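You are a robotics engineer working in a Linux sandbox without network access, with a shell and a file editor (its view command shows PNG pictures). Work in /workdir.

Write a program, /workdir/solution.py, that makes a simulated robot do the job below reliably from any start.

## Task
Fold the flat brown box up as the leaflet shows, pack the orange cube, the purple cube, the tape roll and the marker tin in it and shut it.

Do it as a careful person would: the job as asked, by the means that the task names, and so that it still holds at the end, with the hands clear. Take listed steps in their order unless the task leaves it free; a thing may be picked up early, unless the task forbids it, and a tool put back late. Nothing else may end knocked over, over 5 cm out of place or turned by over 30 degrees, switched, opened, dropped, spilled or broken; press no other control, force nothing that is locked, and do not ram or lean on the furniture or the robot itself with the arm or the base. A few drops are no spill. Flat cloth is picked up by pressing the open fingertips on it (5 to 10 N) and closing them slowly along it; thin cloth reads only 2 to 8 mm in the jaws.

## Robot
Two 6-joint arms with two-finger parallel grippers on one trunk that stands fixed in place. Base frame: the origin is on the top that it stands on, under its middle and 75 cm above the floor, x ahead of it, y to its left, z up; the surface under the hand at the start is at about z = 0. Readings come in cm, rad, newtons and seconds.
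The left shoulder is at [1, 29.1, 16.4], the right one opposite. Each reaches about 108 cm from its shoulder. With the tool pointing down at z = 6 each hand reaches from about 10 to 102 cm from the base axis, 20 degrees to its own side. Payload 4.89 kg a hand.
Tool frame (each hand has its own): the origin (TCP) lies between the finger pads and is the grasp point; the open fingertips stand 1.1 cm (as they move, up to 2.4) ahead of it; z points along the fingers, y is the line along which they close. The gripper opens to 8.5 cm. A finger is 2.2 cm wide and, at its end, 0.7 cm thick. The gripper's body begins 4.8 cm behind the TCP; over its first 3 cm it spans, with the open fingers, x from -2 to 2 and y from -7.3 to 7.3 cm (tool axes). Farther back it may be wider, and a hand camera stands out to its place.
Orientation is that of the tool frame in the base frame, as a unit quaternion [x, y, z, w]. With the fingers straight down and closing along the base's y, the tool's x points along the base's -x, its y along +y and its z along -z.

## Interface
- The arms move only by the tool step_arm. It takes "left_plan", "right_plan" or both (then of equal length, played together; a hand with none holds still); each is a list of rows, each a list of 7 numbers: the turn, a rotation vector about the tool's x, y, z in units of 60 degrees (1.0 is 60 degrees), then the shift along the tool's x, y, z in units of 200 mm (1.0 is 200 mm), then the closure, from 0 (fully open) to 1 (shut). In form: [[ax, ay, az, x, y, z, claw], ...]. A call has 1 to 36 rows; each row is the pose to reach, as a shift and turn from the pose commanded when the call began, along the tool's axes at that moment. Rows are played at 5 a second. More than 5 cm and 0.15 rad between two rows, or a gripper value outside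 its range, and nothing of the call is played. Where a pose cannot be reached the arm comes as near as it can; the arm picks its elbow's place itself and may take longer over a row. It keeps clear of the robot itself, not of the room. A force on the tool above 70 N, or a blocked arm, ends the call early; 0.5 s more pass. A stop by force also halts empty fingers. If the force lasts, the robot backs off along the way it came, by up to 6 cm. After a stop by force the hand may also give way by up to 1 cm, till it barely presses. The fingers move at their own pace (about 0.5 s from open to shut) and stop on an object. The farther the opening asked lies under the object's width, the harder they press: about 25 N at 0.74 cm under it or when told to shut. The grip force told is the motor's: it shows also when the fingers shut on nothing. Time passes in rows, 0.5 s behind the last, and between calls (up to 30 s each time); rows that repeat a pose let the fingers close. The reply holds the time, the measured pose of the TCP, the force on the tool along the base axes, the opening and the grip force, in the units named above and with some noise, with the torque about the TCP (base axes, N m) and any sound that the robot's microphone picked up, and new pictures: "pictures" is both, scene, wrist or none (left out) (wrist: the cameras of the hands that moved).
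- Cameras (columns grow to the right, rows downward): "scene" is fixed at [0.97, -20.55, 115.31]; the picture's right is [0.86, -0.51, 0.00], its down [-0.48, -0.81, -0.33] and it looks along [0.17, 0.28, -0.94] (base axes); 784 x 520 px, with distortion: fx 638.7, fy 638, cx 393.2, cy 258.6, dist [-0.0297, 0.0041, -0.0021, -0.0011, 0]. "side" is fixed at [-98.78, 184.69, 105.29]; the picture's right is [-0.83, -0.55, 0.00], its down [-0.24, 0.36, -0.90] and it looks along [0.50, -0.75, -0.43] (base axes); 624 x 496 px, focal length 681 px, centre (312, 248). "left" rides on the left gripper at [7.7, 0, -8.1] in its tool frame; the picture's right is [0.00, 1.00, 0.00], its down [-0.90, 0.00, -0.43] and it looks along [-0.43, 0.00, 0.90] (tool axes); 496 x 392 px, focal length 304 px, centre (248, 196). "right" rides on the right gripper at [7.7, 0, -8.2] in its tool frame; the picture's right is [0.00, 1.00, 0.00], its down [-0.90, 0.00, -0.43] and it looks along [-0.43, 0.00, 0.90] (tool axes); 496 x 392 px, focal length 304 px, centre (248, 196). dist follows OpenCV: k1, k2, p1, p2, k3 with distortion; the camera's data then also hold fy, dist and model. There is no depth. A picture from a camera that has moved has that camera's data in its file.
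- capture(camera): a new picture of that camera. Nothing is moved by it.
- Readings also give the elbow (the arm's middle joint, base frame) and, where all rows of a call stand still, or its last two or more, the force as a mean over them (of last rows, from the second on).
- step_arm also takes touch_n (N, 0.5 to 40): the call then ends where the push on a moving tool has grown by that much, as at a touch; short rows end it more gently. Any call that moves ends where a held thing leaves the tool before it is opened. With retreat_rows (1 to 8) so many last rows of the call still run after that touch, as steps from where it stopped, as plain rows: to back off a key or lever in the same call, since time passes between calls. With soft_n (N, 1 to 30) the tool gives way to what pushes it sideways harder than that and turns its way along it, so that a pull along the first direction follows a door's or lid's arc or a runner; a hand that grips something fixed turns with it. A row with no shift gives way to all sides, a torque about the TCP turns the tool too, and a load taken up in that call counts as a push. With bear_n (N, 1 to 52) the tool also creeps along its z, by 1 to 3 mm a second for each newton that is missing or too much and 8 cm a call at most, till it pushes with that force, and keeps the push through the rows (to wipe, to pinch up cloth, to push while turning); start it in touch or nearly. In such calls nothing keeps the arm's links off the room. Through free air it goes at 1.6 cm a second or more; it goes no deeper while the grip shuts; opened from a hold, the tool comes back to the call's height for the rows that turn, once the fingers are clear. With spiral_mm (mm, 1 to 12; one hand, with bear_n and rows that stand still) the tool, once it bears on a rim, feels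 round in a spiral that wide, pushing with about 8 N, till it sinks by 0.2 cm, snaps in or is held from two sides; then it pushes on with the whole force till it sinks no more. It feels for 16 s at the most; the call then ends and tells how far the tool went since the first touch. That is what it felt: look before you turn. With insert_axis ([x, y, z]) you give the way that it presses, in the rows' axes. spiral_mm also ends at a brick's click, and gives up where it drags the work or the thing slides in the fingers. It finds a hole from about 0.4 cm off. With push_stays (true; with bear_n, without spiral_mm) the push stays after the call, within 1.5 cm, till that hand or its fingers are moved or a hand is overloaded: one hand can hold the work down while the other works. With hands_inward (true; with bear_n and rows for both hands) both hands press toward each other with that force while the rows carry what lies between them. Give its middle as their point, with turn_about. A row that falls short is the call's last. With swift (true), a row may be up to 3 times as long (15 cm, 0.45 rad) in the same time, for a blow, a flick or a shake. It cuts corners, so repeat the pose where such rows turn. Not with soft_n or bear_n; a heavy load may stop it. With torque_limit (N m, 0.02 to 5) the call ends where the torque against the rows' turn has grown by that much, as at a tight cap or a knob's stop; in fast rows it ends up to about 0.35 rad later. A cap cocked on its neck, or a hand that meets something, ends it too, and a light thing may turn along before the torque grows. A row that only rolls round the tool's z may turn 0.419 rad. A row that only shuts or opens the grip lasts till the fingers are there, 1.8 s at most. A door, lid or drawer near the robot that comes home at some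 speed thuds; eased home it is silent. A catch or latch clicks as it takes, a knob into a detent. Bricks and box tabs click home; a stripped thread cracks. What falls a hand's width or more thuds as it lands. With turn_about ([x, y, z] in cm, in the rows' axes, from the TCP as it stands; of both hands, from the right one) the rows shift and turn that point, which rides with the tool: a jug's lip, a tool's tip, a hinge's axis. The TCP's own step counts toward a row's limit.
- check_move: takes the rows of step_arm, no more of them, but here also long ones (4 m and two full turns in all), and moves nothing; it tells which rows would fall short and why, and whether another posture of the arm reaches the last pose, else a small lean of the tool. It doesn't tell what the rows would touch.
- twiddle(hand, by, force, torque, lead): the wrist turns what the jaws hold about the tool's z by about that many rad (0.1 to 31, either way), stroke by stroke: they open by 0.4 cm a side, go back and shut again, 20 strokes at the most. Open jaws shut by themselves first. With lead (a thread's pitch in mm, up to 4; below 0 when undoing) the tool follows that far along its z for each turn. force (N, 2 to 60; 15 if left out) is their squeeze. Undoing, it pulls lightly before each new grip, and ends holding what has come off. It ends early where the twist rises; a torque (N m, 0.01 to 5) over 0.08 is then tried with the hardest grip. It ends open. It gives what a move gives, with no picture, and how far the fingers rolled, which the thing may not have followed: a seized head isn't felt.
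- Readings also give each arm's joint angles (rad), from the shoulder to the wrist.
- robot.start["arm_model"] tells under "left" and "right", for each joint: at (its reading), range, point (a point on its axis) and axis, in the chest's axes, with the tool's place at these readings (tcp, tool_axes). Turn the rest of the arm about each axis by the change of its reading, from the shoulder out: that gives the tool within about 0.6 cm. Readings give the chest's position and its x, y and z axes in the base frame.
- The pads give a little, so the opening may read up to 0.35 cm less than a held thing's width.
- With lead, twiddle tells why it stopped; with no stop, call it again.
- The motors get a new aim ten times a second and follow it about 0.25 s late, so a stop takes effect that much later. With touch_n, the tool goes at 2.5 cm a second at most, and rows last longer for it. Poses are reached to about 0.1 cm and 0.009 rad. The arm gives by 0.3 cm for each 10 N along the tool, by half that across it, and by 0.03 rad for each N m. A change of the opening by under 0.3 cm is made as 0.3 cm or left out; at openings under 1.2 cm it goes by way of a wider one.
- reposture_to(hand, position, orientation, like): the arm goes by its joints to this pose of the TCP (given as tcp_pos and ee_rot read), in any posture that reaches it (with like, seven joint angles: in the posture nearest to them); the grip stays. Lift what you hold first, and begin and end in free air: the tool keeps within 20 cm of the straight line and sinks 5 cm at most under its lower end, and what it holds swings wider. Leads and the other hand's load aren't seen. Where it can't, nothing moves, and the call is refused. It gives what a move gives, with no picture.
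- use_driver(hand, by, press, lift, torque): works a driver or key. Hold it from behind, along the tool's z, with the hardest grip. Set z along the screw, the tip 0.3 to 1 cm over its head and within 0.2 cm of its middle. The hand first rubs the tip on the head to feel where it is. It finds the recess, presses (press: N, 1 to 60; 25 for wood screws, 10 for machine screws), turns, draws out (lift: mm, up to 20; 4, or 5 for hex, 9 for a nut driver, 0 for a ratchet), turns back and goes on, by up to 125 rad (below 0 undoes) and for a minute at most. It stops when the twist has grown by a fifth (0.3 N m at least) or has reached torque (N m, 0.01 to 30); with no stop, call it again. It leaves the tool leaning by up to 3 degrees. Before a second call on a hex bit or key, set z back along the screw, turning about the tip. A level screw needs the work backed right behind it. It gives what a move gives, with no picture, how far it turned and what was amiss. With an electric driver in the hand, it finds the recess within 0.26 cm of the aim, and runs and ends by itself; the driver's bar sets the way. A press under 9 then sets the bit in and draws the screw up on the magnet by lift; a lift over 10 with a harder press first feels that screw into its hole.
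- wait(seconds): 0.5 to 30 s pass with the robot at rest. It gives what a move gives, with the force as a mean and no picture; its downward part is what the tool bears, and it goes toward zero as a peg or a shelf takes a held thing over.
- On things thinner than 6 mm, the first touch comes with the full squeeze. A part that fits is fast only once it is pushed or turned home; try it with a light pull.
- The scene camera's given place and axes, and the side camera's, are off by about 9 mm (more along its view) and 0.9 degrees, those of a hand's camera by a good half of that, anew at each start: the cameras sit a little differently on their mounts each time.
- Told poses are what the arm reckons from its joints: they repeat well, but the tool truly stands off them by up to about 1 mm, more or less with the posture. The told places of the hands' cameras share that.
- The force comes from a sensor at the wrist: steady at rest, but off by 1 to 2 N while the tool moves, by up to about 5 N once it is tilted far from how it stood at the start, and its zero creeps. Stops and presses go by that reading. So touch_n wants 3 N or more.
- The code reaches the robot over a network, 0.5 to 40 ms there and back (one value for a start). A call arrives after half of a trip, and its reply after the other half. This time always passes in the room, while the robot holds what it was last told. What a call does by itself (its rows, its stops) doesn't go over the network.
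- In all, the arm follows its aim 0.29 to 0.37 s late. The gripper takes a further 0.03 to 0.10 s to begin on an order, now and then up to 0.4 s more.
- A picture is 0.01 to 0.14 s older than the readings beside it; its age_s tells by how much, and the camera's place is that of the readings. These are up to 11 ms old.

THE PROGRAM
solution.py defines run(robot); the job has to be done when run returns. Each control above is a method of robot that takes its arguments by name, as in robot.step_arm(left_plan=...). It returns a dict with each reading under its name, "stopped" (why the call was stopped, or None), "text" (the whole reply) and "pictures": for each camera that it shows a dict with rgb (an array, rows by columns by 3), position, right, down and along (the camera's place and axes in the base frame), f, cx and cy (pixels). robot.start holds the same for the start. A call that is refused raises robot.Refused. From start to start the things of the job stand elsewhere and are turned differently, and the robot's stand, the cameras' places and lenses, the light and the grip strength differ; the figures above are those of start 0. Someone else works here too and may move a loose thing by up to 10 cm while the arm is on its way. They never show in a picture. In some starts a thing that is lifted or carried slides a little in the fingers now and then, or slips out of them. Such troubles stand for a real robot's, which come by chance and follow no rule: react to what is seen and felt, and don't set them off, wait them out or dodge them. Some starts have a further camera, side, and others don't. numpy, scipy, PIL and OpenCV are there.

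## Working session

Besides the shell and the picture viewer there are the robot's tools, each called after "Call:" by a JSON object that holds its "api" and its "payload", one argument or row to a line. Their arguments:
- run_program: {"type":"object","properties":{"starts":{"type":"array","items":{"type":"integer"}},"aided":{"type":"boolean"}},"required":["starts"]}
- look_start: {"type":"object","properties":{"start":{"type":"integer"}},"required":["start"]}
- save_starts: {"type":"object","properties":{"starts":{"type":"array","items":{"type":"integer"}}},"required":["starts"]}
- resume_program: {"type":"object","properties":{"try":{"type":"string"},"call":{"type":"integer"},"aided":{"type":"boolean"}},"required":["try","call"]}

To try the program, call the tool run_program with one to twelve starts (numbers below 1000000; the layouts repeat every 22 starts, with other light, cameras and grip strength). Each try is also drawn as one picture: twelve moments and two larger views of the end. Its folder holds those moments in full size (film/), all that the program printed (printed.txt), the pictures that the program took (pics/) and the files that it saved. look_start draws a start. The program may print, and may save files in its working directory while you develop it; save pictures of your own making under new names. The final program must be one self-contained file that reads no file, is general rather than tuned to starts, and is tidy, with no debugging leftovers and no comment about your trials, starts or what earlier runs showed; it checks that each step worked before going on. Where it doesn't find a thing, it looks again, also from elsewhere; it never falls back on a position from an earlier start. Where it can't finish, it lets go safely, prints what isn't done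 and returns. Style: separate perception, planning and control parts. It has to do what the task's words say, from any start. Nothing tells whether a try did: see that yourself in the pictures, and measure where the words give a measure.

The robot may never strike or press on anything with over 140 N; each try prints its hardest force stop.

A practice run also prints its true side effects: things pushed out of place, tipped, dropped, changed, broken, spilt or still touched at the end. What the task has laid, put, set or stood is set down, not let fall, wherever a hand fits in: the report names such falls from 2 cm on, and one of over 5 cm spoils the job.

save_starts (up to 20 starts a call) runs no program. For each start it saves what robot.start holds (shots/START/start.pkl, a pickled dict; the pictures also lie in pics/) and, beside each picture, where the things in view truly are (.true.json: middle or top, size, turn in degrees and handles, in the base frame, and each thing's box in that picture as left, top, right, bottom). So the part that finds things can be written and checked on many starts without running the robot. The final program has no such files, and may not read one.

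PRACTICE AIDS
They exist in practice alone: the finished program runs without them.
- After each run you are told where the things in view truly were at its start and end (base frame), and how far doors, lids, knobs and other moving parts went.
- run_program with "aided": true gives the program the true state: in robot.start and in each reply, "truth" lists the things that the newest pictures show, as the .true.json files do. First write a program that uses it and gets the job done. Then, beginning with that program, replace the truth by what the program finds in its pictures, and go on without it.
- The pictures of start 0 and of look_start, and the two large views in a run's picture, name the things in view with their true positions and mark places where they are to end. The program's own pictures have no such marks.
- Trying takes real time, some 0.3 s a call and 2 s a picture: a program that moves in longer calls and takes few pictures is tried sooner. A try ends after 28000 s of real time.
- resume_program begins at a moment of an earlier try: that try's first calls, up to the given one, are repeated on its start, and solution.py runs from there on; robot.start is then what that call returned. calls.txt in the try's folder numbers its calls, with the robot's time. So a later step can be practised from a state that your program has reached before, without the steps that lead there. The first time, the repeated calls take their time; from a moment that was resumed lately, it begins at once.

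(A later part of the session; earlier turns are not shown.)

```bash
cd /workdir && cat src/20_perception.py; cat dev/dbg.py dev/mk.sh dev/res.py; ls dev
```

```text
# ======================================================================================
# Perception: pictures
# ======================================================================================
POST_BALLS = np.concatenate([np.linspace([*a, radius], [*b, radius], 2 + int(np.linalg.norm(np.subtract(b, a)) / 2.5))
                             for a, b, radius in POST])


def hidden_by(eye, points, balls, radii):
    """Which points lie behind some ball as seen from each eye."""
    rays, offsets = points - eye[..., None, :], balls - eye[..., None, :]
    lengths = np.linalg.norm(rays, axis=-1)[..., None]
    along = rays @ np.swapaxes(offsets, -1, -2) / lengths
    aside = (offsets ** 2).sum(-1)[..., None, :] - along ** 2
    return ((aside < radii ** 2) & (along > 2.5) & (along < lengths)).any(-1)


def grown(mask, pixels):
    """A mask grown, or shrunk, by so many pixels."""
    disc = cv2.getStructuringElement(cv2.MORPH_ELLIPSE, (2 * abs(pixels) + 1,) * 2)
    return (cv2.dilate if pixels > 0 else cv2.erode)(mask.astype(np.uint8), disc) > 0


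class Sight:
    """A picture from a hand's camera: its pose, its colours against the table's, and what the robot hides."""

    def __init__(self, hand, picture, mount, arm_balls, neutral=None):
        self.hand, rgb = hand, picture["rgb"]
        self.pose = pose(picture["position"], np.column_stack([picture[k] for k in ("right", "down", "along")])) @ mount
        self.f, self.centre = picture["f"], np.array([picture["cx"], picture["cy"]], np.float32)
        if picture.get("dist") is not None:
            lens = lambda fy: np.array([[self.f, 0, self.centre[0]], [0, fy, self.centre[1]], [0, 0, 1]])
            rgb = cv2.undistort(rgb, lens(picture["fy"]), np.array(picture["dist"], float), None, lens(self.f))
        self.hidden = self.robot_mask(rgb.shape[:2], arm_balls)
        red, green, blue = np.moveaxis(np.log(cv2.GaussianBlur(rgb.astype(np.float32), (0, 0), 0.8) + 4), -1, 0)
        light, tints = (red + green + blue) / 3, np.array([red - blue, green - (red + blue) / 2])
        white = np.percentile(light[~self.hidden], 85)
        self.neutral = np.median(tints[:, ~self.hidden & (light > white - 0.1)], 1) if neutral is None else neutral
        self.light, (self.warmth, self.greenness) = light - white, tints - self.neutral[:, None, None]

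    def robot_mask(self, shape, arm_balls):
        rows, columns = np.mgrid[1.5:shape[0]:4, 1.5:shape[1]:4]
        rays = np.stack([columns - self.centre[0], rows - self.centre[1], self.f + 0 * rows], -1).reshape(-1, 3)
        balls = np.concatenate([*arm_balls, POST_BALLS[:, :3]])
        radii = np.concatenate([RADII + 0.3 + 0.7 * ~GRIPPER] * len(arm_balls) + [POST_BALLS[:, 3] + 1.0])
        mask = hidden_by(self.pose[:3, 3], apply(self.pose, rays), balls, radii).reshape(rows.shape)
        return grown(cv2.resize(mask.astype(np.uint8), shape[::-1], interpolation=cv2.INTER_NEAREST), 4)

    def local(self, points):
        return (points - self.pose[:3, 3]) @ self.pose[:3, :3]

    def pixels(self, local):
        return local[..., :2] * (self.f / np.maximum(local[..., 2:], 0.5)) + self.centre

    def read(self, image, pixels):
        """The image's values at some pixels; zero beyond its border."""
        padded, at = np.pad(image, 1), np.clip(pixels + 1.5, 0, np.add(image.shape[::-1], 1)).astype(int)
        return padded[at[..., 1], at[..., 0]]

    def shadow(self, solids):
        """The mask that some convex solids cover, each given by points on its edges."""
        mask = np.zeros(self.hidden.shape, np.uint8)
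        for points in map(self.local, solids):
            points = points[points[:, 2] > 2]
            if len(points) > 2:
                cv2.fillConvexPoly(mask, cv2.convexHull((4 * self.pixels(points)).round().astype(np.int32)), 1, shift=2)
        return mask > 0

    def evidence(self, mask, unknown=False):
        """+1 where the mask holds, -1 where it does not, and 0 where that cannot be seen."""
        return (2 * mask.astype(np.float32) - 1) * ~(self.hidden | unknown)


# ======================================================================================
# Perception: finding things by their colours
# ======================================================================================
# A pattern is a set of points on and around a thing, each with a sign: whether its colour shows there.
# A perfect match counts 1; `least` is what a match must count.
Pattern = namedtuple("Pattern", "points signs colour least")


def ring(radii, z, count, square=False):
    """Points on an ellipse or a rectangle."""
    around = np.array([heading(deg)[:2] for deg in np.linspace(0, 360, count, endpoint=False)])
    around = np.clip(around * 1.5, -1, 1) if square else around
    return np.column_stack([around * radii, np.full(count, z)])


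def pattern(on, off, colour, least, share=0.5):
    """`share` is the weight of the points on the thing."""
    on, off = np.concatenate(on), np.concatenate(off)
    signs = np.repeat([share / len(on), (share - 1) / len(off)], [len(on), len(off)])
    return Pattern(np.concatenate([on, off]), signs, colour, least)


def leaflet_pattern():
    """The leaflet's four pictures in full brown."""
    board = np.array([-Y, LEAFLET_UP, LEAFLET_FACE])
    prints = [(-9.8, 4.7, 5.2, 3.3), (10.5, 4.5, 3.8, 3.7), (-15.1, 21.6, 4.0, 1.5), (15.6, 14.3, 4.0, 2.1)]
    rings = lambda wider: [(ring(np.add(half, wider), 0, 12) + [u, v, 0]) @ board for u, v, *half in prints]
    return pattern(rings(-1.0), rings(1.2), lambda sight: sight.warmth > 0.3, 0.5)


def cube_pattern(colour):
    return pattern([ring(1.55, 3.4, 24, True)], [ring(1.0, 3.4, 16, True), ring(2.2, 3.4, 8, True)], colour, 0.5)


def plain_and_pale(sight):
    """Where a sight shows an even, pale surface. Fine print is overlooked."""
    light = cv2.morphologyEx(sight.light, cv2.MORPH_CLOSE, np.ones((7, 7), np.uint8))
    edges = np.hypot(*np.gradient(light)) + 0.5 * np.hypot(*np.gradient(sight.warmth)) > 0.037
    return ~grown(edges, 1) & (sight.light > -0.7) & (np.abs(sight.warmth) < 0.2)


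PATTERNS = {
    "leaflet": leaflet_pattern(),
    "tray": pattern([ring(TRAY_SIZE / 2 - 1.2, 0.8, 36, True)], [ring(TRAY_SIZE / 2 + 1.5, 0.8, 36, True)],
                    lambda sight: (sight.warmth < -0.12) & (sight.light < -0.4), 0.6),
    "orange cube": cube_pattern(lambda sight: sight.warmth - 2 * sight.greenness > 0.75),
    "purple cube": cube_pattern(lambda sight: (sight.greenness < -0.17) & (sight.warmth < 0.1)),
    "tape roll": pattern([ring(2.1, 1.9, 16), ring(1.8, 1.9, 16)], [ring(1.1, 1.9, 16), ring(3.0, 1.9, 16)],
                         lambda sight: sight.warmth < -0.6, 0.48, 0.68),
    "marker tin": pattern([ring(2.1, 2.9, 16), ring(1.4, 2.9, 16)], [ring(2.9, 2.9, 16), ring(3.4, 2.9, 16)],
                          lambda sight: (sight.light > -0.5) & (np.abs(sight.warmth) < 0.17), 0.72),
    "marker tin on the table": pattern([ring(1.8, 2.9, 16), ring(1.0, 2.9, 16)], [ring(2.45, 2.9, 24)], plain_and_pale, 0.73),
}


def lattice_scores(sights, images, points, signs, frame, axes):
    """How well signed points agree with the sights' evidence in each pose of a lattice (x, y, yaw) about a frame."""
    offsets = np.stack(np.meshgrid(axes[0], axes[1], [0], indexing="ij"), -1).reshape(-1, 1, 3)
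    scores = np.zeros((len(offsets), len(axes[2])))
    for (sight, image), (k, yaw) in product(zip(sights, images), enumerate(axes[2])):
        turned = sight.local(apply(frame, points @ turn(Z, yaw).T)).astype(np.float32)
        scores[:, k] += sight.read(image, sight.pixels(turned + (offsets @ sight.pose[:3, :3]).astype(np.float32))) @ signs
    return scores.reshape([len(axis) for axis in axes])


def best_poses(sights, images, points, signs, frame, spans, steps, count=1):
    """The poses at the highest peaks of those scores."""
    axes = [step * np.arange(-(span // step), span // step + 1) for span, step in zip(spans, steps)]
    scores = lattice_scores(sights, images, points, signs, frame, axes)
    peaks = np.argwhere(scores == ndimage.maximum_filter(scores, 5))
    peaks = peaks[np.argsort(-scores[tuple(peaks.T)], kind="stable")[:count]]
    return [shifted(frame, [axes[0][i], axes[1][j], 0]) @ planar(0, 0, axes[2][k]) for i, j, k in peaks]


def find_pattern(sights, name, frame, spans, steps):
    """The pose of a thing near a frame, judged by the sights that show that place; None if it is not there."""
    points, signs, colour, least = PATTERNS[name]
    images, best = [sight.evidence(colour(sight)) for sight in sights], (None, least)
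    soft = lambda cm: [cv2.GaussianBlur(image, (0, 0), cm * sight.f / sight.pose[2, 3]) for sight, image in zip(sights, images)]
    for rough in best_poses(sights, soft(steps[0] / 4), points, signs, frame, spans, steps, 3):
        fine = best_poses(sights, soft(steps[0] / 4), points, signs, rough, np.minimum(spans, steps), np.divide(steps, 5))[0]
        values = np.array([sight.read(image, sight.pixels(sight.local(apply(fine, points)))) for sight, image in zip(sights, images)])
        seen = np.abs(values) @ np.abs(signs)
        match = (values @ signs)[seen > 0.6].sum() / max(seen[seen > 0.6].sum(), 0.8)
        best = max(best, (fine, match), key=lambda entry: entry[1])
    print('   pattern', name, round(best[1], 2))
    return best[0]


# ======================================================================================
# Perception: the box, by its outline against the table
# ======================================================================================
SLABS = {name: np.concatenate([edge_points(panel.outline, 3.0, z) for z in (0, CARD)]) for name, panel in PANELS.items()}
Outline = namedtuple("Outline", "sight evidence distance")
Fit = namedtuple("Fit", "box angles mounts agreement length overlap")


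def lineage(name):
    return [name] + lineage(PANELS[name].parent) if name else []


def card_outline(sight, leaflet):
    """Where a sight shows card, and each pixel's signed distance from the card's edge."""
    card = grown(grown(sight.warmth > 0.17, 1), -1)
    unknown = sight.hidden | (sight.shadow([apply(leaflet, LEAFLET_SOLID)]) if leaflet is not None else False)
    card = card[tuple(ndimage.distance_transform_edt(unknown, return_distances=False, return_indices=True))]
    depth = lambda mask: np.clip(cv2.distanceTransform(mask.astype(np.uint8), cv2.DIST_L2, 5) - 0.5, 0, 300)
    return Outline(sight, sight.evidence(card, unknown), cv2.GaussianBlur(depth(~card) - depth(card), (0, 0), 1.0))


def rim_misfits(outline, slabs):
    """Points on the model's outline in a sight: their places, their panels' numbers, the normals of the planes
    that graze them from the camera, how far they lie outside the card that is seen, and a pixel's size there."""
    sight, edges = outline.sight, [np.zeros((0, 7))]
    for number, corners in enumerate(map(sight.local, slabs)):
        corners = corners[corners[:, 2] > 2]
        if len(corners) > 2:
            hull = corners[cv2.convexHull(sight.pixels(corners).astype(np.float32), returnPoints=False)[:, 0]]
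            edges.append(np.column_stack([hull, np.roll(hull, -1, 0) - hull, np.full(len(hull), number)]))
    starts, sides, panels = np.split(np.concatenate(edges), [3, 6], 1)
    planes, counts = np.cross(sides, starts), (np.linalg.norm(sides, axis=1) / 0.5).round().astype(int)
    planes /= np.linalg.norm(planes[:, :2], axis=1, keepdims=True) + 1e-9
    edge = np.repeat(np.arange(len(starts)), counts)
    points = starts[edge] + sides[edge] * ((np.arange(len(edge)) - (np.cumsum(counts) - counts)[edge] + 0.5) / counts[edge])[:, None]
    kept = np.ones(len(edge), bool)
    for probes, depth in ((points, 0.03), (points + 0.5 * planes[edge] * [1, 1, 0], 0.0)):
        kept &= sight.read(outline.evidence, sight.pixels(probes)) != 0
        kept &= (np.maximum.reduceat(probes @ planes.T, np.unique(panels, return_index=True)[1], 1) > -depth).all(1)
    points, edge, scale = points[kept], edge[kept], points[kept, 2] / sight.f
    misfits = ndimage.map_coordinates(outline.distance, sight.pixels(points).T[::-1], order=1, mode="nearest") * scale
    return apply(sight.pose, points), panels[edge, 0].astype(int), planes[edge] @ sight.pose[:3, :3].T, misfits, scale


def fit_box(outlines, box, angles, spreads, sway=10.0, loose_mounts=False):
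    """Fits the box's outline to what is seen. Its pose may change by about `sway`, the creases in `spreads` by
    about so many degrees, and the hand cameras' mounts if they are loose. The card's edge may seem a little off."""
    names, told = list(spreads), [outline.sight.pose for outline in outlines]
    carried = np.array([[name in lineage(panel) for name in names] for panel in PANELS], float)
    priors = np.array([sway, sway, 3 * sway, 0.7, *spreads.values()] + [0.5 if loose_mounts else 1e-6] * 12)
    x, rad = np.zeros(len(priors)), np.pi / 180
    for reach in (3.0, 3.0, 2.0, 1.5, 1.0, 0.7, 0.5, 0.4, 0.3, 0.25, 0.2, 0.2, 0.2):
        placed = shifted(box, [*x[:2], 0]) @ planar(0, 0, x[2])
        bent = {**angles, **{name: angles[name] + change for name, change in zip(names, x[4:])}}
        mounts = {hand: pose(m[:3], Rotation.from_rotvec(rad * m[3:]).as_matrix()) for hand, m in zip(HANDS, x[-12:].reshape(2, 6))}
        frames = {name: placed @ panel_frame(name, bent) for name in PANELS}
        slabs, rows, misfits = [apply(frames[name], SLABS[name]) for name in PANELS], [], []
        for outline, start in zip(outlines, told):
            eye = outline.sight.pose = start @ mounts[outline.sight.hand]
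            points, panels, normals, misfit, scale = rim_misfits(outline, slabs)
            about = lambda point: rad * np.cross(points - point, normals)
            creases = [about(apply(frames[name], PANELS[name].point)) @ frames[name][:3, :3] @ PANELS[name].axis for name in names]
            camera = -np.column_stack([normals @ eye[:3, :3], about(eye[:3, 3]) @ eye[:3, :3]])
            rows.append(np.column_stack([normals[:, :2], about(placed[:3, 3])[:, 2], scale,
                                         np.reshape(creases, (len(names), len(points))).T * carried[panels],
                                         *(camera * (outline.sight.hand == hand) for hand in HANDS)]))
            misfits.append(misfit + scale * x[3])
        rows, misfits = np.concatenate(rows), np.concatenate(misfits)
        weighted = rows.T / (1 + (misfits / reach) ** 2) ** 2 / max(0.3, reach) ** 2
        x -= np.linalg.solve(weighted @ rows + np.diag(priors ** -2), weighted @ misfits + x / priors ** 2)
    overlap = sum(outline.evidence[outline.sight.shadow(slabs)].sum() for outline in outlines)
    for outline, start in zip(outlines, told):
        outline.sight.pose = start
    card = sum((outline.evidence > 0).sum() for outline in outlines)
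    return Fit(placed, bent, mounts, (np.abs(misfits) < 0.35).sum() / max(len(misfits), 1), len(misfits) / 2, overlap / max(card, 1))


def box_candidates(outlines, angles, frame, spans, count):
    """Poses near a frame in which the box would cover much of the card that is seen."""
    points = np.concatenate([apply(panel_frame(name, angles), edge_points(middle + share * (panel.outline - middle), 5.0, CARD))
                             for name, panel in PANELS.items() for middle in [panel.outline.mean(0)]
                             for share in ((0.85, 0.4) if name in ("floor", "lid") else (0.6,))])
    return best_poses([outline.sight for outline in outlines], [outline.evidence for outline in outlines],
                      points, np.ones(len(points)), frame, spans, (2, 2, 8), count)


# ======================================================================================
# Perception: whatever else stands on the table
# ======================================================================================
class Clutter:
    """A map of the table's taken cells. What stands on them counts as `height` tall."""
    XS, YS = np.arange(-20.0, 100), np.arange(-110.0, 110)

    def __init__(self, taken, height):
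        self.height, self.distances = height, np.minimum(ndimage.distance_transform_edt(~taken), 99.0) - 0.5

    def cleared(self, middle, radius):
        """The map with the cells round a place left free."""
        return Clutter((self.distances < 0) & (np.linalg.norm(GROUND - middle, axis=-1) > radius), self.height)

    def distance(self, points):
        cells = np.moveaxis(points[..., :2] - [self.XS[0], self.YS[0]], -1, 0).reshape(2, -1)
        aside = ndimage.map_coordinates(self.distances, cells, order=1, mode="nearest").reshape(points.shape[:-1])
        above = points[..., 2] - self.height
        return np.where(above > 0, np.hypot(np.maximum(aside, 0), above), aside)


GROUND = np.stack(np.meshgrid(Clutter.XS, Clutter.YS, [0.0], indexing="ij"), -1)[:, :, 0]


def find_clutter(sights, known):
    """Maps the places that sharp edges enclose in most sights of them. `known` are solids that explain theirs."""
    taken, seen = np.zeros((2, *GROUND.shape[:2]))
    for sight in sights:
        light = cv2.GaussianBlur(np.maximum(sight.light, -1.5), (0, 0), 1.2)
        unknown = sight.hidden | grown(sight.shadow(known), 9)
        tape = grown((sight.warmth < -0.6) & (sight.light > -1.2), 7)
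        things = ((np.hypot(*np.gradient(light)) > 0.035) | (light < -1.3)) & ~unknown & ~tape
        things = ndimage.binary_fill_holes(grown(things, 5))
        local = sight.local(GROUND)
        weight = sight.read(~unknown, sight.pixels(local)) * (sight.pose[2, 3] / np.linalg.norm(local, axis=-1)) ** 4
        taken, seen = taken + weight * sight.read(things, sight.pixels(local)), seen + weight
    clear_of_robot = (GROUND[..., 0] > TABLE_REAR + 3) & (rod_distance(GROUND, footprints(9.0)) > 4.5)
    return Clutter((taken > 0.6 * seen) & (seen > 0.05) & clear_of_robot, 9.0)




# ---- development harness ----
import pickle,time
np.set_printoptions(precision=2,suppress=True,linewidth=200)
say=print; DEBUG=open('debug.txt','w')
def print(*a,**k):
    say(*a,**k,file=DEBUG,flush=True)
    if a and isinstance(a[0],str) and re.match('RETRY|Stopped|The box|real|   KEY.*lean',a[0]+' '+' '.join(map(str,a[1:3]))): say(*[str(x)[:150] for x in a],**k)
NAMES={'front wall':'front','wall top':'rim','inner wall':'inner','back wall':'back','lid flap':'flap','right lid wing':'right wing','left lid wing':'left wing'}
def short(n): return n.replace('right ','R').replace('left ','L').replace('front ear','FE').replace('back ear','BE')
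class Spy:
    def __init__(s,robot): s.r=robot; s.start=robot.start; s.Refused=robot.Refused; s.last=None; s.n=0; s.keys=set(robot.start)
    def __getattr__(s,name):
        def call(**k):
            r=getattr(s.r,name)(**k); s.n+=1; s.last=r
            if 'left_tcp_pos' in r: CALLS.append((s.n,name,{a:b for a,b in k.items() if 'plan' not in a},{a:b for a,b in r.items() if a not in('pictures','text','truth','arm_model')}))
            for key in r:
                if key not in s.keys and not re.search('taken|stops so far|mean force|still pressing|joints allow|truth|stopped|picture',key): print('   KEY',s.n,key,r[key])
            for line in r['text'].split('\n'):
                if re.search('click|thud|sound|heard|crack',line): print('   SOUND',s.n,line[:200])
            return r
        return call
LOG=[]; LAST={}; CALLS=[]
def report(eyes,tag):
    seen={}; sc=eyes.scene
    for t in eyes.robot.last.get('truth') or []:
        n=t['name']
        if n=='flat brown box' and sc.box is not None:
            d=np.linalg.inv(planar(*t['centre'][:2],t['yaw']))@sc.box; seen['err']=(round(float(d[0,3]),1),round(float(d[1,3]),1),round(float(yaw_of(d))),t['tilt'])
        elif n.startswith('flat brown') and 'now' in t: seen[short(NAMES.get(n[15:],n[15:]))]=t['now']
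    ch={k:v for k,v in seen.items() if type(v)==tuple or abs(v-LAST.get(k,0))>1.5}; LAST.update(ch)
    if ch: print('      T',tag,' '.join(f'{k}={v}' for k,v in sorted(ch.items())))
def spied(name):
    f=getattr(Eyes,name)
    def g(s,*a,**k):
        out=f(s,*a,**k); sc=s.scene
        if name=='look':
            p=dict(s.robot.last['pictures'][a[0]]); p['rgb']=cv2.imencode('.jpg',p['rgb'],[cv2.IMWRITE_JPEG_QUALITY,97,cv2.IMWRITE_JPEG_SAMPLING_FACTOR,cv2.IMWRITE_JPEG_SAMPLING_FACTOR_444])[1]
            import sys; LOG.append(dict(tag=sys._getframe(1).f_code.co_name,call=s.robot.n,hand=a[0],pic=p,truth=s.robot.last.get('truth'),box=sc.box,angles=dict(sc.angles),leaflet=sc.leaflet,tray=sc.tray,goods=dict(sc.goods),packed=dict(sc.packed),mounts=dict(s.mounts),neutral=dict(s.neutral),clutter=sc.clutter.distances<0,carrying=dict(s.arms.carrying),reply={k:v for k,v in s.arms.reply.items() if k not in('pictures','text','truth','arm_model')},claw=dict(s.arms.claw)))
        else:
            if name!='confirm_box' or not out: print('     =',name,out,'call',s.robot.n,'log',len(LOG)-1,sc.box is not None and (sc.box[:2,3].round(1).tolist(),round(yaw_of(sc.box))))
            report(s,name)
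        return out
    setattr(Eyes,name,g)
for _n in ('look','find_box','confirm_box','find_furniture'): spied(_n)
def check(s,sc,tag='',h=None):
    box=sc.box; print('  ',tag,apply(np.linalg.inv(box),s.arms.tip(h)).round(1),'F',(box[:3,:3].T@s.arms.force(h)).round(1),'w',s.arms.width(h),'call',s.robot.n)
    if 'truth' in s.robot.start and tag in CHECKS: s.look(h); report(s,tag)
CHECKS=('ratchet','ridden','back up','held','wing','shut','on','push')
Eyes.check=check
_run=run
def run(robot):
    t0=time.time()
    try: _run(Spy(robot))
    finally: pickle.dump(LOG,open('log.pkl','wb')); pickle.dump(CALLS,open('calls.pkl','wb')); print('real',time.time()-t0)
#!/bin/bash
cd /workdir; cat src/*.py > dev/pp.py; cat src/*.py dev/dbg.py ${1:+dev/$1.py} > solution.py; python3 -m py_compile solution.py
import sys,pickle,base64,zlib,numpy as np
# res.py RUN IDX [SCRIPT] -> dev/state.py: restores the scene of that log entry and runs the remaining steps (or SCRIPT's go(job))
L=pickle.load(open(f'/workdir/runs/{sys.argv[1]}/log.pkl','rb')); e=L[int(sys.argv[2])]
st={k:e[k] for k in ('box','angles','leaflet','tray','goods','packed','mounts','neutral','clutter','claw','carrying')}
blob=base64.b64encode(zlib.compress(pickle.dumps(st))).decode()
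extra=open(f'/workdir/dev/{sys.argv[3]}.py').read() if len(sys.argv)>3 else '''
def go(job):
    for step in (job.fold_body,job.fold_lid,job.pack,job.close):
        step()
    say('done')
'''
open('/workdir/dev/state.py','w').write(f'''
import base64,zlib
ST=pickle.loads(zlib.decompress(base64.b64decode("{blob}")))
{extra}
def _run(robot):
    robot.start={{**robot.start,**robot.wait(seconds=0.5)}}; robot.n+={e['call']}
    arms=Arms(robot); scene=Scene(ST['box'],{{**Scene().angles,**ST['angles']}},ST['leaflet'],ST['tray'],Clutter(ST['clutter'],9.0),ST['goods'],ST['packed'])
    eyes=Eyes(robot,arms,scene); eyes.mounts,eyes.neutral=ST['mounts'],ST['neutral']; arms.claw.update(ST['claw']); arms.carrying.update(ST['carrying'])
    job=Job(arms,scene,eyes)
    try: go(job)
    except Failed as error:
        say('FAILED',error)
        with suppress(Failed): job.back_off()
''')
print('resume at call',e['call'],e['tag'])
c1.py
c2.py
c3.py
c4.py
c5.py
c6.py
c7.py
cl.py
dbg.py
e1.py
e2.py
ed.py
f2.py
feas.py
feas2.py
feas3.py
feas4.py
frozen.py
guard.py
h1.py
kin.py
layouts.py
lg.py
lib0.py
m.py
mk.sh
mkp.sh
mont.py
o1.py
o2.py
o3.py
o4.py
or1.py
ortho.py
p1.py
p2.py
p3.py
p4.py
p5.py
p6.py
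p7.py
pl.py
pp.py
r1.py
r2.py
rd.py
res.py
rt.py
state.py
t1.py
t10.py
t11.py
t12.py
t13.py
t14.py
t15.py
t2.py
t3.py
t4.py
t5.py
t6.py
t7.py
t8.py
t9.py
t_shut.py
t_shut2.py
t_tin.py
tin1.py
tin2.py
tin3.py
tin4.py
tmp.py
w1.py
x1.py
x10.py
x11.py
x12.py
x13.py
x14.py
x15.py
x16.py
x17.py
x18.py
x19.py
x2.py
x20.py
x21.py
x3.py
x4.py
x5.py
x6.py
x7.py
x8.py
x9.py
x_lib.py
xl.py
xr.py
y_lib.py
z1.py
z2.py
```

```bash
cd /workdir && for d in runs/093_*; do echo == $d; grep -A4 -E "^wing " $d/debug.txt | cut -c1-260 | grep -vE "^--" | head -14; done | head -190
```

```text
== runs/093_start20
wing right wing 2.2 1.3 t 783
       10 1.3 0.88 3.7       22 4.5 1.01 5.4       33 9.5 1.19 6.0       44 14.2 1.29 6.1       56 16.8 1.33 6.6       72 9.4 1.05 6.1       90 0.0 0.8 6.6       155 0.0 0.8 5.9   deeper True 0.8
   wing push 4.5
   wing [ 6.4 14.8 18.7] F [ 4.4 -3.9  1. ] w 0.0 call 343
      T wing LBE=85.8 RBE=85.8 Rwing=144.2 back=44.0 err=(0.3, -0.7, -1, 0) lid=33.2
wing left wing 2.3 1.4 t 822
       10 1.3 0.88 3.1       22 4.5 1.05 5.2       33 10.5 1.36 6.7       44 18.6 1.68 7.5       56 22.2 1.71 8.2       72 11.8 1.29 8.8       90 0.0 0.84 7.7       155 0.0 0.8 6.4   deeper True 0.84
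   wing push 4.2
   wing [-6.6 15.1 18.5] F [-2.5 -1.7  0.7] w 0.0 call 361
      T wing Lwing=143.5 Rwing=84.0 err=(-0.4, -0.6, 1, 1) lid=31.6
== runs/093_start21
== runs/093_start23
wing right wing 2.2 1.3 t 757
       10 1.3 0.84 2.5       22 2.9 0.92 5.8       33 6.1 1.03 6.5       44 8.9 1.03 6.1       56 8.9 1.03 6.3       72 4.7 0.88 7.1       90 0.0 0.84 7.1       155 0.0 0.84 6.0   deeper True 0.84
   wing push 3.9
   wing [ 6.7 14.7 18.6] F [ 1.7 -2.3  1.2] w 0.0 call 337
      T wing LBE=85.6 Rwing=143.1 back=43.5 err=(0.2, -0.1, 0, 0) lid=31.7
wing left wing 2.2 1.3 t 805
       10 1.3 0.88 4.6       22 3.7 0.92 6.2       33 6.1 0.92 5.6       44 6.1 0.92 5.6       56 6.1 0.92 6.1       72 3.2 0.84 7.0       90 0.0 0.84 6.8       155 0.0 0.84 5.7   deeper True 0.84
   wing push 4.2
   wing [-6.3 14.9 18.4] F [-4.4 -0.4  0.7] w 0.0 call 355
      T wing Lwing=144.5 Rwing=83.1 back=40.0 err=(-0.3, -1.4, 0, 0) lid=40.2
== runs/093_start26
wing right wing 2.1 1.2 t 869
       10 1.3 0.83 3.3       22 2.9 0.91 5.7       33 6.1 1.04 6.6       44 9.5 1.12 7.2       56 11.6 1.12 6.9       72 6.1 0.91 6.4       90 0.0 0.83 6.9       155 0.0 0.83 6.6   deeper True 0.83
   wing push 3.6
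   wing [ 6.7 15.  18.5] F [ 2.6 -0.5  0.6] w 0.0 call 373
      T wing LBE=85.7 RBE=85.7 Rwing=143.4 back=42.6 err=(0.3, -0.1, 0, 0) lid=32.5
wing left wing 2.2 1.3 t 920
       10 1.3 0.88 5.4       22 3.9 0.99 5.3       33 8.2 1.09 7.6       44 10.8 1.12 7.0       56 11.6 1.12 7.6       72 6.1 0.91 6.9       90 0.0 0.83 7.3       155 0.0 0.83 6.2   deeper True 0.83
   wing push 4.0
   wing [-6.4 14.8 18.5] F [-3.1 -1.   1.9] w 0.0 call 392
      T wing Lwing=144.6 Rwing=83.3 back=39.0 err=(-0.2, -1.0, 0, 0) lid=40.3
== runs/093_start27
wing right wing 2.3 1.7 t 808
       10 1.3 0.88 1.9       22 2.9 0.95 3.4       33 5.8 1.09 6.6       44 9.5 1.24 6.8       56 13.4 1.28 7.6       72 7.6 1.04 7.5       90 0.0 0.88 7.3       155 0.0 0.88 7.0   deeper True 0.88
   wing push 4.8
   wing [ 6.8 15.  18.5] F [ 3.7 -2.5  1. ] w 0.0 call 337
      T wing LBE=85.7 RBE=85.8 Rwing=143.0 back=43.9 err=(0.4, -0.3, 0, 0) lid=31.5
wing left wing 1.9 1.0 t 857
       10 1.3 0.95 3.8       22 4.3 1.09 5.6       33 9.5 1.36 6.5       44 16.5 1.56 5.0       56 21.7 1.68 6.8       72 11.8 1.33 7.5       90 0.0 0.88 6.8       155 0.0 0.88 6.5   deeper True 0.88
   wing push 4.5
   wing [-6.3 15.  18.4] F [-3.  -2.  -1.1] w 0.0 call 355
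      T wing Lwing=145.0 Rwing=83.0 back=40.0 err=(0.3, -0.6, 2, 0) lid=37.1
== runs/093_start29
== runs/093_start32
wing right wing 2.3 1.7 t 819
       10 1.3 0.88 3.3       22 2.9 0.88 5.7       33 4.0 0.91 7.2       44 4.8 0.91 7.2       56 4.8 0.91 6.8       72 2.5 0.88 8.1       90 0.0 0.88 6.8       155 0.0 0.88 6.3   deeper True 0.88
   wing push 3.6
   wing [ 6.8 14.7 18.5] F [ 2.2 -1.2  0.9] w 0.0 call 359
      T wing LBE=85.9 RBE=86.4 Rwing=143.1 back=45.9 err=(0.3, -0.4, 0, 0) lid=29.8
wing left wing 1.9 1.0 t 868
       10 1.3 0.88 5.8       22 2.9 0.88 7.7       33 4.0 0.91 8.4       44 4.8 0.91 7.8       56 4.8 0.91 8.5       72 2.5 0.88 9.8       90 0.0 0.88 9.5       155 0.0 0.88 7.2   deeper True 0.88
   wing push 5.0
   wing [-6.4 14.7 18.4] F [-2.6 -1.1  1.8] w 0.0 call 377
      T wing Lwing=144.6 Rwing=83.0 back=41.5 err=(-0.4, -1.6, -1, 0) lid=39.6
== runs/093_start34
wing right wing 2.3 1.7 t 812
       10 1.3 0.76 3.2       22 2.9 0.84 2.5       33 6.1 1.0 5.7       44 10.3 1.2 7.9       56 15.5 1.32 9.0       72 9.8 1.08 9.0       90 0.0 0.76 7.8       155 0.0 0.72 7.0   deeper False 0.72
   wing push 7.1
   wing [ 6.7 15.2 18.5] F [ 6.  -3.7  1.1] w 0.0 call 344
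      T wing Rwing=148.3 back=27.4 err=(0.4, 0.3, -1, 1) lid=49.8
wing left wing 1.9 1.0 t 856
       10 1.3 0.76 2.5       22 3.7 0.92 4.2       33 9.2 1.24 6.2       44 17.5 1.36 6.0       56 20.7 1.36 7.3       72 10.9 1.0 6.3       90 0.0 0.72 9.7       155 0.0 0.72 7.1   deeper True 0.72
   wing push 3.6
   wing [-6.4 14.8 18.5] F [-3.3 -1.5  1.2] w 0.0 call 361
      T wing Lwing=143.8 Rwing=87.4 back=25.3 err=(0.2, -0.2, 1, 0) lid=54.0
== runs/093_start36
wing right wing 2.3 1.7 t 825
       10 1.3 0.88 3.2       22 2.9 0.88 5.6       33 4.0 0.91 7.5       44 4.8 0.91 6.9       56 4.8 0.91 7.1       72 2.5 0.88 8.3       90 0.0 0.88 6.2       155 0.0 0.88 6.5   deeper True 0.88
   wing push 3.5
   wing [ 6.8 14.9 18.5] F [ 4.9 -1.2  2.4] w 0.0 call 358
      T wing LBE=85.9 RBE=85.9 Rwing=142.0 back=44.5 err=(0.6, -0.4, 0, 0) lid=31.0
wing left wing 1.9 1.0 t 876
       10 1.3 0.91 4.2       22 3.5 0.91 6.0       33 4.8 0.91 6.2       44 4.8 0.91 6.7       56 4.8 0.91 6.9       72 2.5 0.88 7.2       90 0.0 0.88 8.9       155 0.0 0.88 6.8   deeper True 0.88
   wing push 4.6
   wing [-6.4 14.8 18.4] F [-0.1 -1.3  1.6] w 0.0 call 376
      T wing Lwing=144.9 Rwing=82.2 back=40.0 err=(-0.1, -1.6, 0, 0) lid=40.6
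== runs/093_start38
wing right wing 2.3 1.4 t 785
       10 1.3 0.88 4.3       22 3.7 0.96 7.1       33 7.1 1.04 7.5       44 9.2 1.08 7.3       56 10.3 1.08 7.8       72 5.4 0.92 6.9       90 0.0 0.84 7.5       155 0.0 0.84 6.5   deeper True 0.84
   wing push 3.9
   wing [ 6.5 15.  18.5] F [ 4.5 -3.5  1.2] w 0.0 call 338
      T wing LBE=85.8 RBE=85.8 Rwing=143.9 back=43.5 err=(0.6, -0.3, 0, 1) lid=31.7
wing left wing 2.2 1.3 t 830
       10 1.3 0.92 6.0       22 4.5 0.96 6.5       33 7.1 1.0 6.9       44 8.2 1.0 6.9       56 8.2 1.0 7.0       72 4.3 0.88 6.3       90 0.0 0.84 6.6       155 0.0 0.84 5.2   deeper True 0.84
   wing push 3.5
   wing [-6.4 14.9 18.4] F [-3.4 -3.2  0. ] w 0.0 call 355
      T wing Lwing=144.4 Rwing=83.8 back=40.0 err=(-0.3, -1.5, 0, 0) lid=40.6
== runs/093_start39
wing right wing 2.2 1.6 t 816
       10 1.3 0.83 5.4       22 2.9 0.86 6.8       33 4.8 0.86 7.0       44 4.8 0.86 7.3       56 4.8 0.86 7.1       72 2.5 0.83 6.4       90 0.0 0.79 6.2       155 0.0 0.79 5.4   deeper True 0.83
   wing push 3.8
   wing [ 6.4 14.6 18.5] F [ 4.1 -0.4  0.7] w 0.0 call 348
      T wing LBE=85.4 RBE=85.4 Rwing=145.6 back=42.1 err=(0.1, -0.3, 0, 0) lid=34.1
wing left wing 1.8 0.9 t 860
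       10 1.3 0.86 6.7       22 4.3 0.86 5.9       33 5.8 0.86 6.1       44 5.8 0.86 6.2       56 5.8 0.86 5.7       72 3.1 0.83 4.6       90 0.0 0.83 5.8       155 0.0 0.83 5.2   deeper True 0.79
   wing push 2.8
   wing [-6.4 14.9 18.4] F [-1.9 -1.3  1.4] w 0.0 call 365
      T wing Lwing=145.9 Rwing=85.3 back=40.1 err=(-0.3, -0.2, 0, 0) lid=35.7
== runs/093_start41
wing right wing 2.3 1.7 t 791
       10 1.3 0.88 2.5       22 2.9 0.91 5.5       33 4.8 0.91 5.9       44 4.8 0.91 6.5       56 4.8 0.91 6.2       72 2.5 0.88 7.9       90 0.0 0.88 6.4       155 0.0 0.88 5.9   deeper True 0.88
   wing push 4.0
   wing [ 6.8 14.7 18.6] F [ 4.  -2.1  0.6] w 0.0 call 346
      T wing LBE=86.0 RBE=86.0 Rwing=144.5 back=46.3 err=(0.4, -0.3, 0, 0) lid=29.0
wing left wing 1.9 1.0 t 840
       10 1.3 0.88 4.9       22 2.9 0.91 5.6       33 4.8 0.91 4.7       44 4.8 0.91 6.3       56 4.8 0.91 9.1       72 2.5 0.88 9.8       90 0.0 0.88 8.8       155 0.0 0.88 6.5   deeper True 0.88
   wing push 5.0
   wing [-6.5 14.8 18.4] F [-1.  -2.2 -0.5] w 0.0 call 364
      T wing Lwing=144.0 Rwing=84.3 back=41.4 err=(-0.3, -1.6, 0, 0) lid=39.4
```

```bash
cd /workdir && cat dev/t_shut.py dev/t_shut2.py dev/tin2.py dev/feas3.py dev/ed.py dev/lg.py
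```

```text
def go(job):
    job.close(); say('done')
def go(job):
    w=job.arms.wait
    def wait(s):
        arms=job.arms; h=max(HANDS,key=lambda h: job.tip(h)[1])
        for k in range(9):
            arms.shift(h,-0.12*Z,settle=3); job.eyes.look(h)
            print('deep',job.tip(h).round(2),arms.force(h),arms.reply.get('heard'),{t['name'][15:]:t.get('now') for t in arms.robot.last['truth'] if t['name'][15:] in('lid','back wall','lid flap')})
            if arms.force(h)[2]>12: break
    job.arms.wait=wait
    job.close(); say('done')
import sys; sys.path.insert(0,'/workdir/dev')
from c3 import *
import pp,glob,os
SC=[]
pp.print=lambda *a,**k: SC.append(a[-1])
def face(s,t=0.03):
    g=np.hypot(*np.gradient(s.light))+1.0*np.hypot(*np.gradient(s.warmth))
    return grown(g<t,-1)&(s.light>-0.7)&(np.abs(s.warmth)<0.2)
PATTERNS['rim']=PATTERNS['marker tin on the table']._replace(least=0.1)
PATTERNS['old']=PATTERNS['marker tin']._replace(least=0.1)
PATTERNS['tape']=PATTERNS['tape roll']._replace(least=0.1)
ims=[]; res={k:([],[]) for k in ('rim','old','tape')}
for r in ['091_start8']+[os.path.basename(p) for p in sorted(glob.glob('/workdir/runs/086_*'))]:
    L=load(r)
    for i,e in enumerate(L):
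        if e['tag'] not in ('inspect','search','take','put','count_goods','looks') or not e['truth'] or (e['tag']=='inspect' and i%3): continue
        s=sight(e,e['mounts'],{k:v for k,v in e['neutral'].items() if v is not None})
        c=s.pose[:3,3]; a=s.pose[:3,2]; g=c-a*c[2]/a[2]
        for k,nm in (('rim','marker tin'),('old','marker tin'),('tape','tape roll')):
            tr=next((t for t in e['truth'] if t['name']==nm),None)
            T=find_pattern([s],k,pose((g[0],g[1],0.35)),(20,20,0),(0.6,0.6,10)); m=float(SC[-1])
            if T is None: continue
            good=tr is not None and np.linalg.norm(T[:2,3]-tr['centre'][:2])<1.2
            res[k][not good].append(m)
            if (not good and m>{'rim':0.7,'old':0.62,'tape':0.5}[k]) or (good and k=='rim' and len(ims)<6 and r!='091_start8'):
                p=s.pixels(s.local(T[:3,3]+2.9*Z)).astype(int); im=cv2.copyMakeBorder(s.rgb[...,::-1].copy(),60,60,60,60,0)[max(p[1],0):max(p[1],0)+120,max(p[0],0):max(p[0],0)+120]
                if im.shape[:2]==(120,120): im=cv2.resize(im,(180,180)); cv2.putText(im,f'{k} {m} {good}',(2,12),0,0.45,(0,255,255),1); ims.append(im)
for k in res: print(k,'true',sorted(res[k][0]),'\n  false',sorted(res[k][1])[-25:])
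sheet(ims[:48],'a',8,1.0)
import sys; sys.path.insert(0,'/workdir/dev')
from pp import *
import json,glob,time,io,contextlib
np.set_printoptions(precision=2,suppress=True,linewidth=200)
def short(n): return n.replace('right ','R').replace('left ','L').replace('front ear','FE').replace('back ear','BE')
def truth(st):
    sc=Scene()
    for f in sorted(glob.glob(f'/workdir/shots/{st}/pics/*.true.json')):
        t=json.load(open(f))
        for t in (t if isinstance(t,list) else t['things']):
            n=t['name']
            if n=='flat brown box': sc.box=planar(*t['centre'][:2],t['yaw'])
            elif n=='flat box leaflet': sc.leaflet=planar(*t['centre'][:2],t['yaw']+90)@pose([-LEAFLET_DEPTH/2,0,0])
            elif n in GOODS: sc.goods[n]=shifted(planar(*t['centre'][:2],t['yaw']),.4*Z)
            elif n=='goods tray': sc.tray=planar(*t['centre'][:2],t['yaw'])
    if st==8: sc.goods['tape roll']=shifted(planar(4.4,-26.4,16),.4*Z)
    if sc.tray is None: sc.tray=planar(*np.mean([T[:2,3] for T in sc.goods.values()],0),yaw_of(sc.goods['tape roll']))
    B=sc.box[1,3]<0; dx=5*(sc.box[1,3]>0 and st not in (8,15)); dy=45*(not B)
    blocks=((planar(48.1+dx,10.1+dy,0),np.array([5.5,5.5,8])),(planar(28.3+dx,43.3+dy,-4),np.array([13,10,3.])),(planar(43.6+dx,-83.6+dy,142),np.array([5.5,8,9.])),(planar(77+dx,-39.8+dy,0),np.array([16,20,9.])))
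    sc.clutter=Clutter(blocks_distance(GROUND,blocks)<0,9.0)
    return sc
def load(st):
    if st<100: return truth(st)
    rng=np.random.default_rng(st); B=st%4==3; pool=[3,7,11,17] if B else [k for k in range(20) if k not in (3,7,11,17)]
    while True:
        sc,a,b=(truth(int(k)) for k in rng.choice(pool,3)); j=lambda s:planar(*rng.normal(0,[s,s,3*s]))
        sc.box=sc.box@j(1.5); sc.leaflet=a.leaflet@j(1.5); J=b.tray@j(1.5)@np.linalg.inv(b.tray); sc.tray=J@b.tray; sc.goods={n:J@T for n,T in b.goods.items()}
        rim=apply(sc.tray,ring(TRAY_SIZE/2,.5,40,True)); lf=apply(sc.leaflet,LEAFLET_SOLID)
        if sc.furniture_distance(apply(sc.box,box_points(sc.angles))).min()>2 and leaflet_distance(rim,sc.leaflet).min()>2 and sc.clutter.distance(rim).min()>0 and sc.clutter.distance(lf).min()>0 and rod_distance(rim,footprints(8)).min()>-1 and sc.box[0,3]>7 and lf[:,0].min()>27: return sc
class FakeArms:
    reply={'time_s':0}
class Dry(Bench):
    moves=0
    def note(s,tag): s.moves+=1; s.out.append(f'{tag}({s.scene.box[0,3]:.0f},{s.scene.box[1,3]:.0f},{yaw_of(s.scene.box):.0f})')
    def slide(s,way):
        hand,keys,count,claw=plan_slide(s.scene,way)
        if hand is None: raise Failed('no slide')
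        s.scene.box=way[count-1]; s.note('>' if count==len(way) else '>part')
    def tow(s,way,*a): s.scene.box=way[-1]; s.note('tow')
    def inspect(s,*a): pass
def dry(st,LATE=None):
    sc=load(st); A=sc.angles; D=Dry(FakeArms,sc,None); D.out=[]; t0=time.time()
    def go(f,*a):
        with contextlib.redirect_stdout(io.StringIO()): p=D.make_room(f,*a)
        D.out.append(f'{short(p.stroke.name)[:6]}:{p.hand[0]}{p.room:.1f}'+('!!' if p.room<.8 else '')); return p
    try:
        if LATE: A.update(dict.fromkeys(SIDES+EARS,84),front=90,inner=90,rim=90,flap=62); sc.box=planar(*LATE)
        while (t:=[n for n in ('right side','left side') if A[n]<70]): A[go(lambda:[flap_stroke(n,A) for n in t]).stroke.name]=84
        while (t:=[n for n in PANELS if 'ear' in n and A[n]<70]): A[go(lambda:[ear_stroke(n,A) for n in t]).stroke.name]=84
        if not LATE:
          go(lambda:[flap_stroke('inner',A)]); A.update(front=47,inner=23)
          go(lambda:[roll_stroke('roll',A)]); A.update(front=90,inner=90,rim=90)
          go(lambda:[flap_stroke('flap',A)]); A['flap']=62
        for _ in range(3):
            if not (t:=[n for n in WINGS if A[n]<70]): break
            p=go(lambda:[lid_stroke(n,A) for n in t]); D.out[-1]='LID-'+D.out[-1]; A.update(HELD); H=(p.hand,p.work[-1])
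            try:
                while (t:=[n for n in WINGS if A[n]<70]): A[go(lambda:[wing_stroke(n,A,*H) for n in t],H).stroke.name]=86
            except Failed: D.out.append('REGRIP')
            A.update(LET_GO)
        while sc.goods:
            n=next(n for n in GOODS if n in sc.goods); p=go(lambda:[pack_stroke(sc,n)]); del sc.goods[n]; sc.packed[n]=pose([*apply(p.work[1],[0,0,1.5])[:2],CARD])
        go(lambda:[shut_stroke('shut',A)])
    except Failed as e: D.out.append('FAILED '+str(e))
    print(st,D.moves,f'{time.time()-t0:.0f}s',' '.join(D.out),flush=True)
if __name__=='__main__':
    for st in map(int,sys.argv[1:]): dry(st)
def edit(p,pairs):
    p='/workdir/'+p; s=open(p).read()
    for a,b in pairs:
        assert s.count(a)==1,(a,s.count(a))
        s=s.replace(a,b)
    open(p,'w').write(s)
def between(p,a,b,new):
    p='/workdir/'+p; s=open(p).read(); assert s.count(a)==1,(a,s.count(a)); i=s.index(a); j=s.index(b,i+1) if b else len(s)
    open(p,'w').write(s[:i]+new+s[j:])
import pickle,sys,cv2,numpy as np
# lg.py run  -> list ; lg.py run out cols scale idx...
L=pickle.load(open(f'/workdir/runs/{sys.argv[1]}/log.pkl','rb'))
if len(sys.argv)==2: print(' '.join(f"{i}:{e['tag'].replace(' ','_')}/{e['hand'][0]}" for i,e in enumerate(L))); sys.exit()
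cols,sc=int(sys.argv[3]),float(sys.argv[4]); ims=[]
for i in map(int,sys.argv[5:]):
    e=L[i]; im=cv2.imdecode(e['pic']['rgb'],1)[...,::-1].copy(); im=cv2.resize(im,(int(496*sc),int(392*sc)),interpolation=cv2.INTER_CUBIC if sc>1 else cv2.INTER_AREA)
    im=np.clip(im.astype(float)*min(2.0,235/np.percentile(im,99)),0,255).astype(np.uint8)
    cv2.putText(im,f"{i} {e['tag']} {e['hand']}",(4,14),0,0.5,(0,255,255),1); ims.append(im)
ims+=[0*ims[0]]*(-len(ims)%cols)
cv2.imwrite(f'/workdir/view/{sys.argv[2]}.png',np.vstack([np.hstack(ims[k:k+cols]) for k in range(0,len(ims),cols)]))
```

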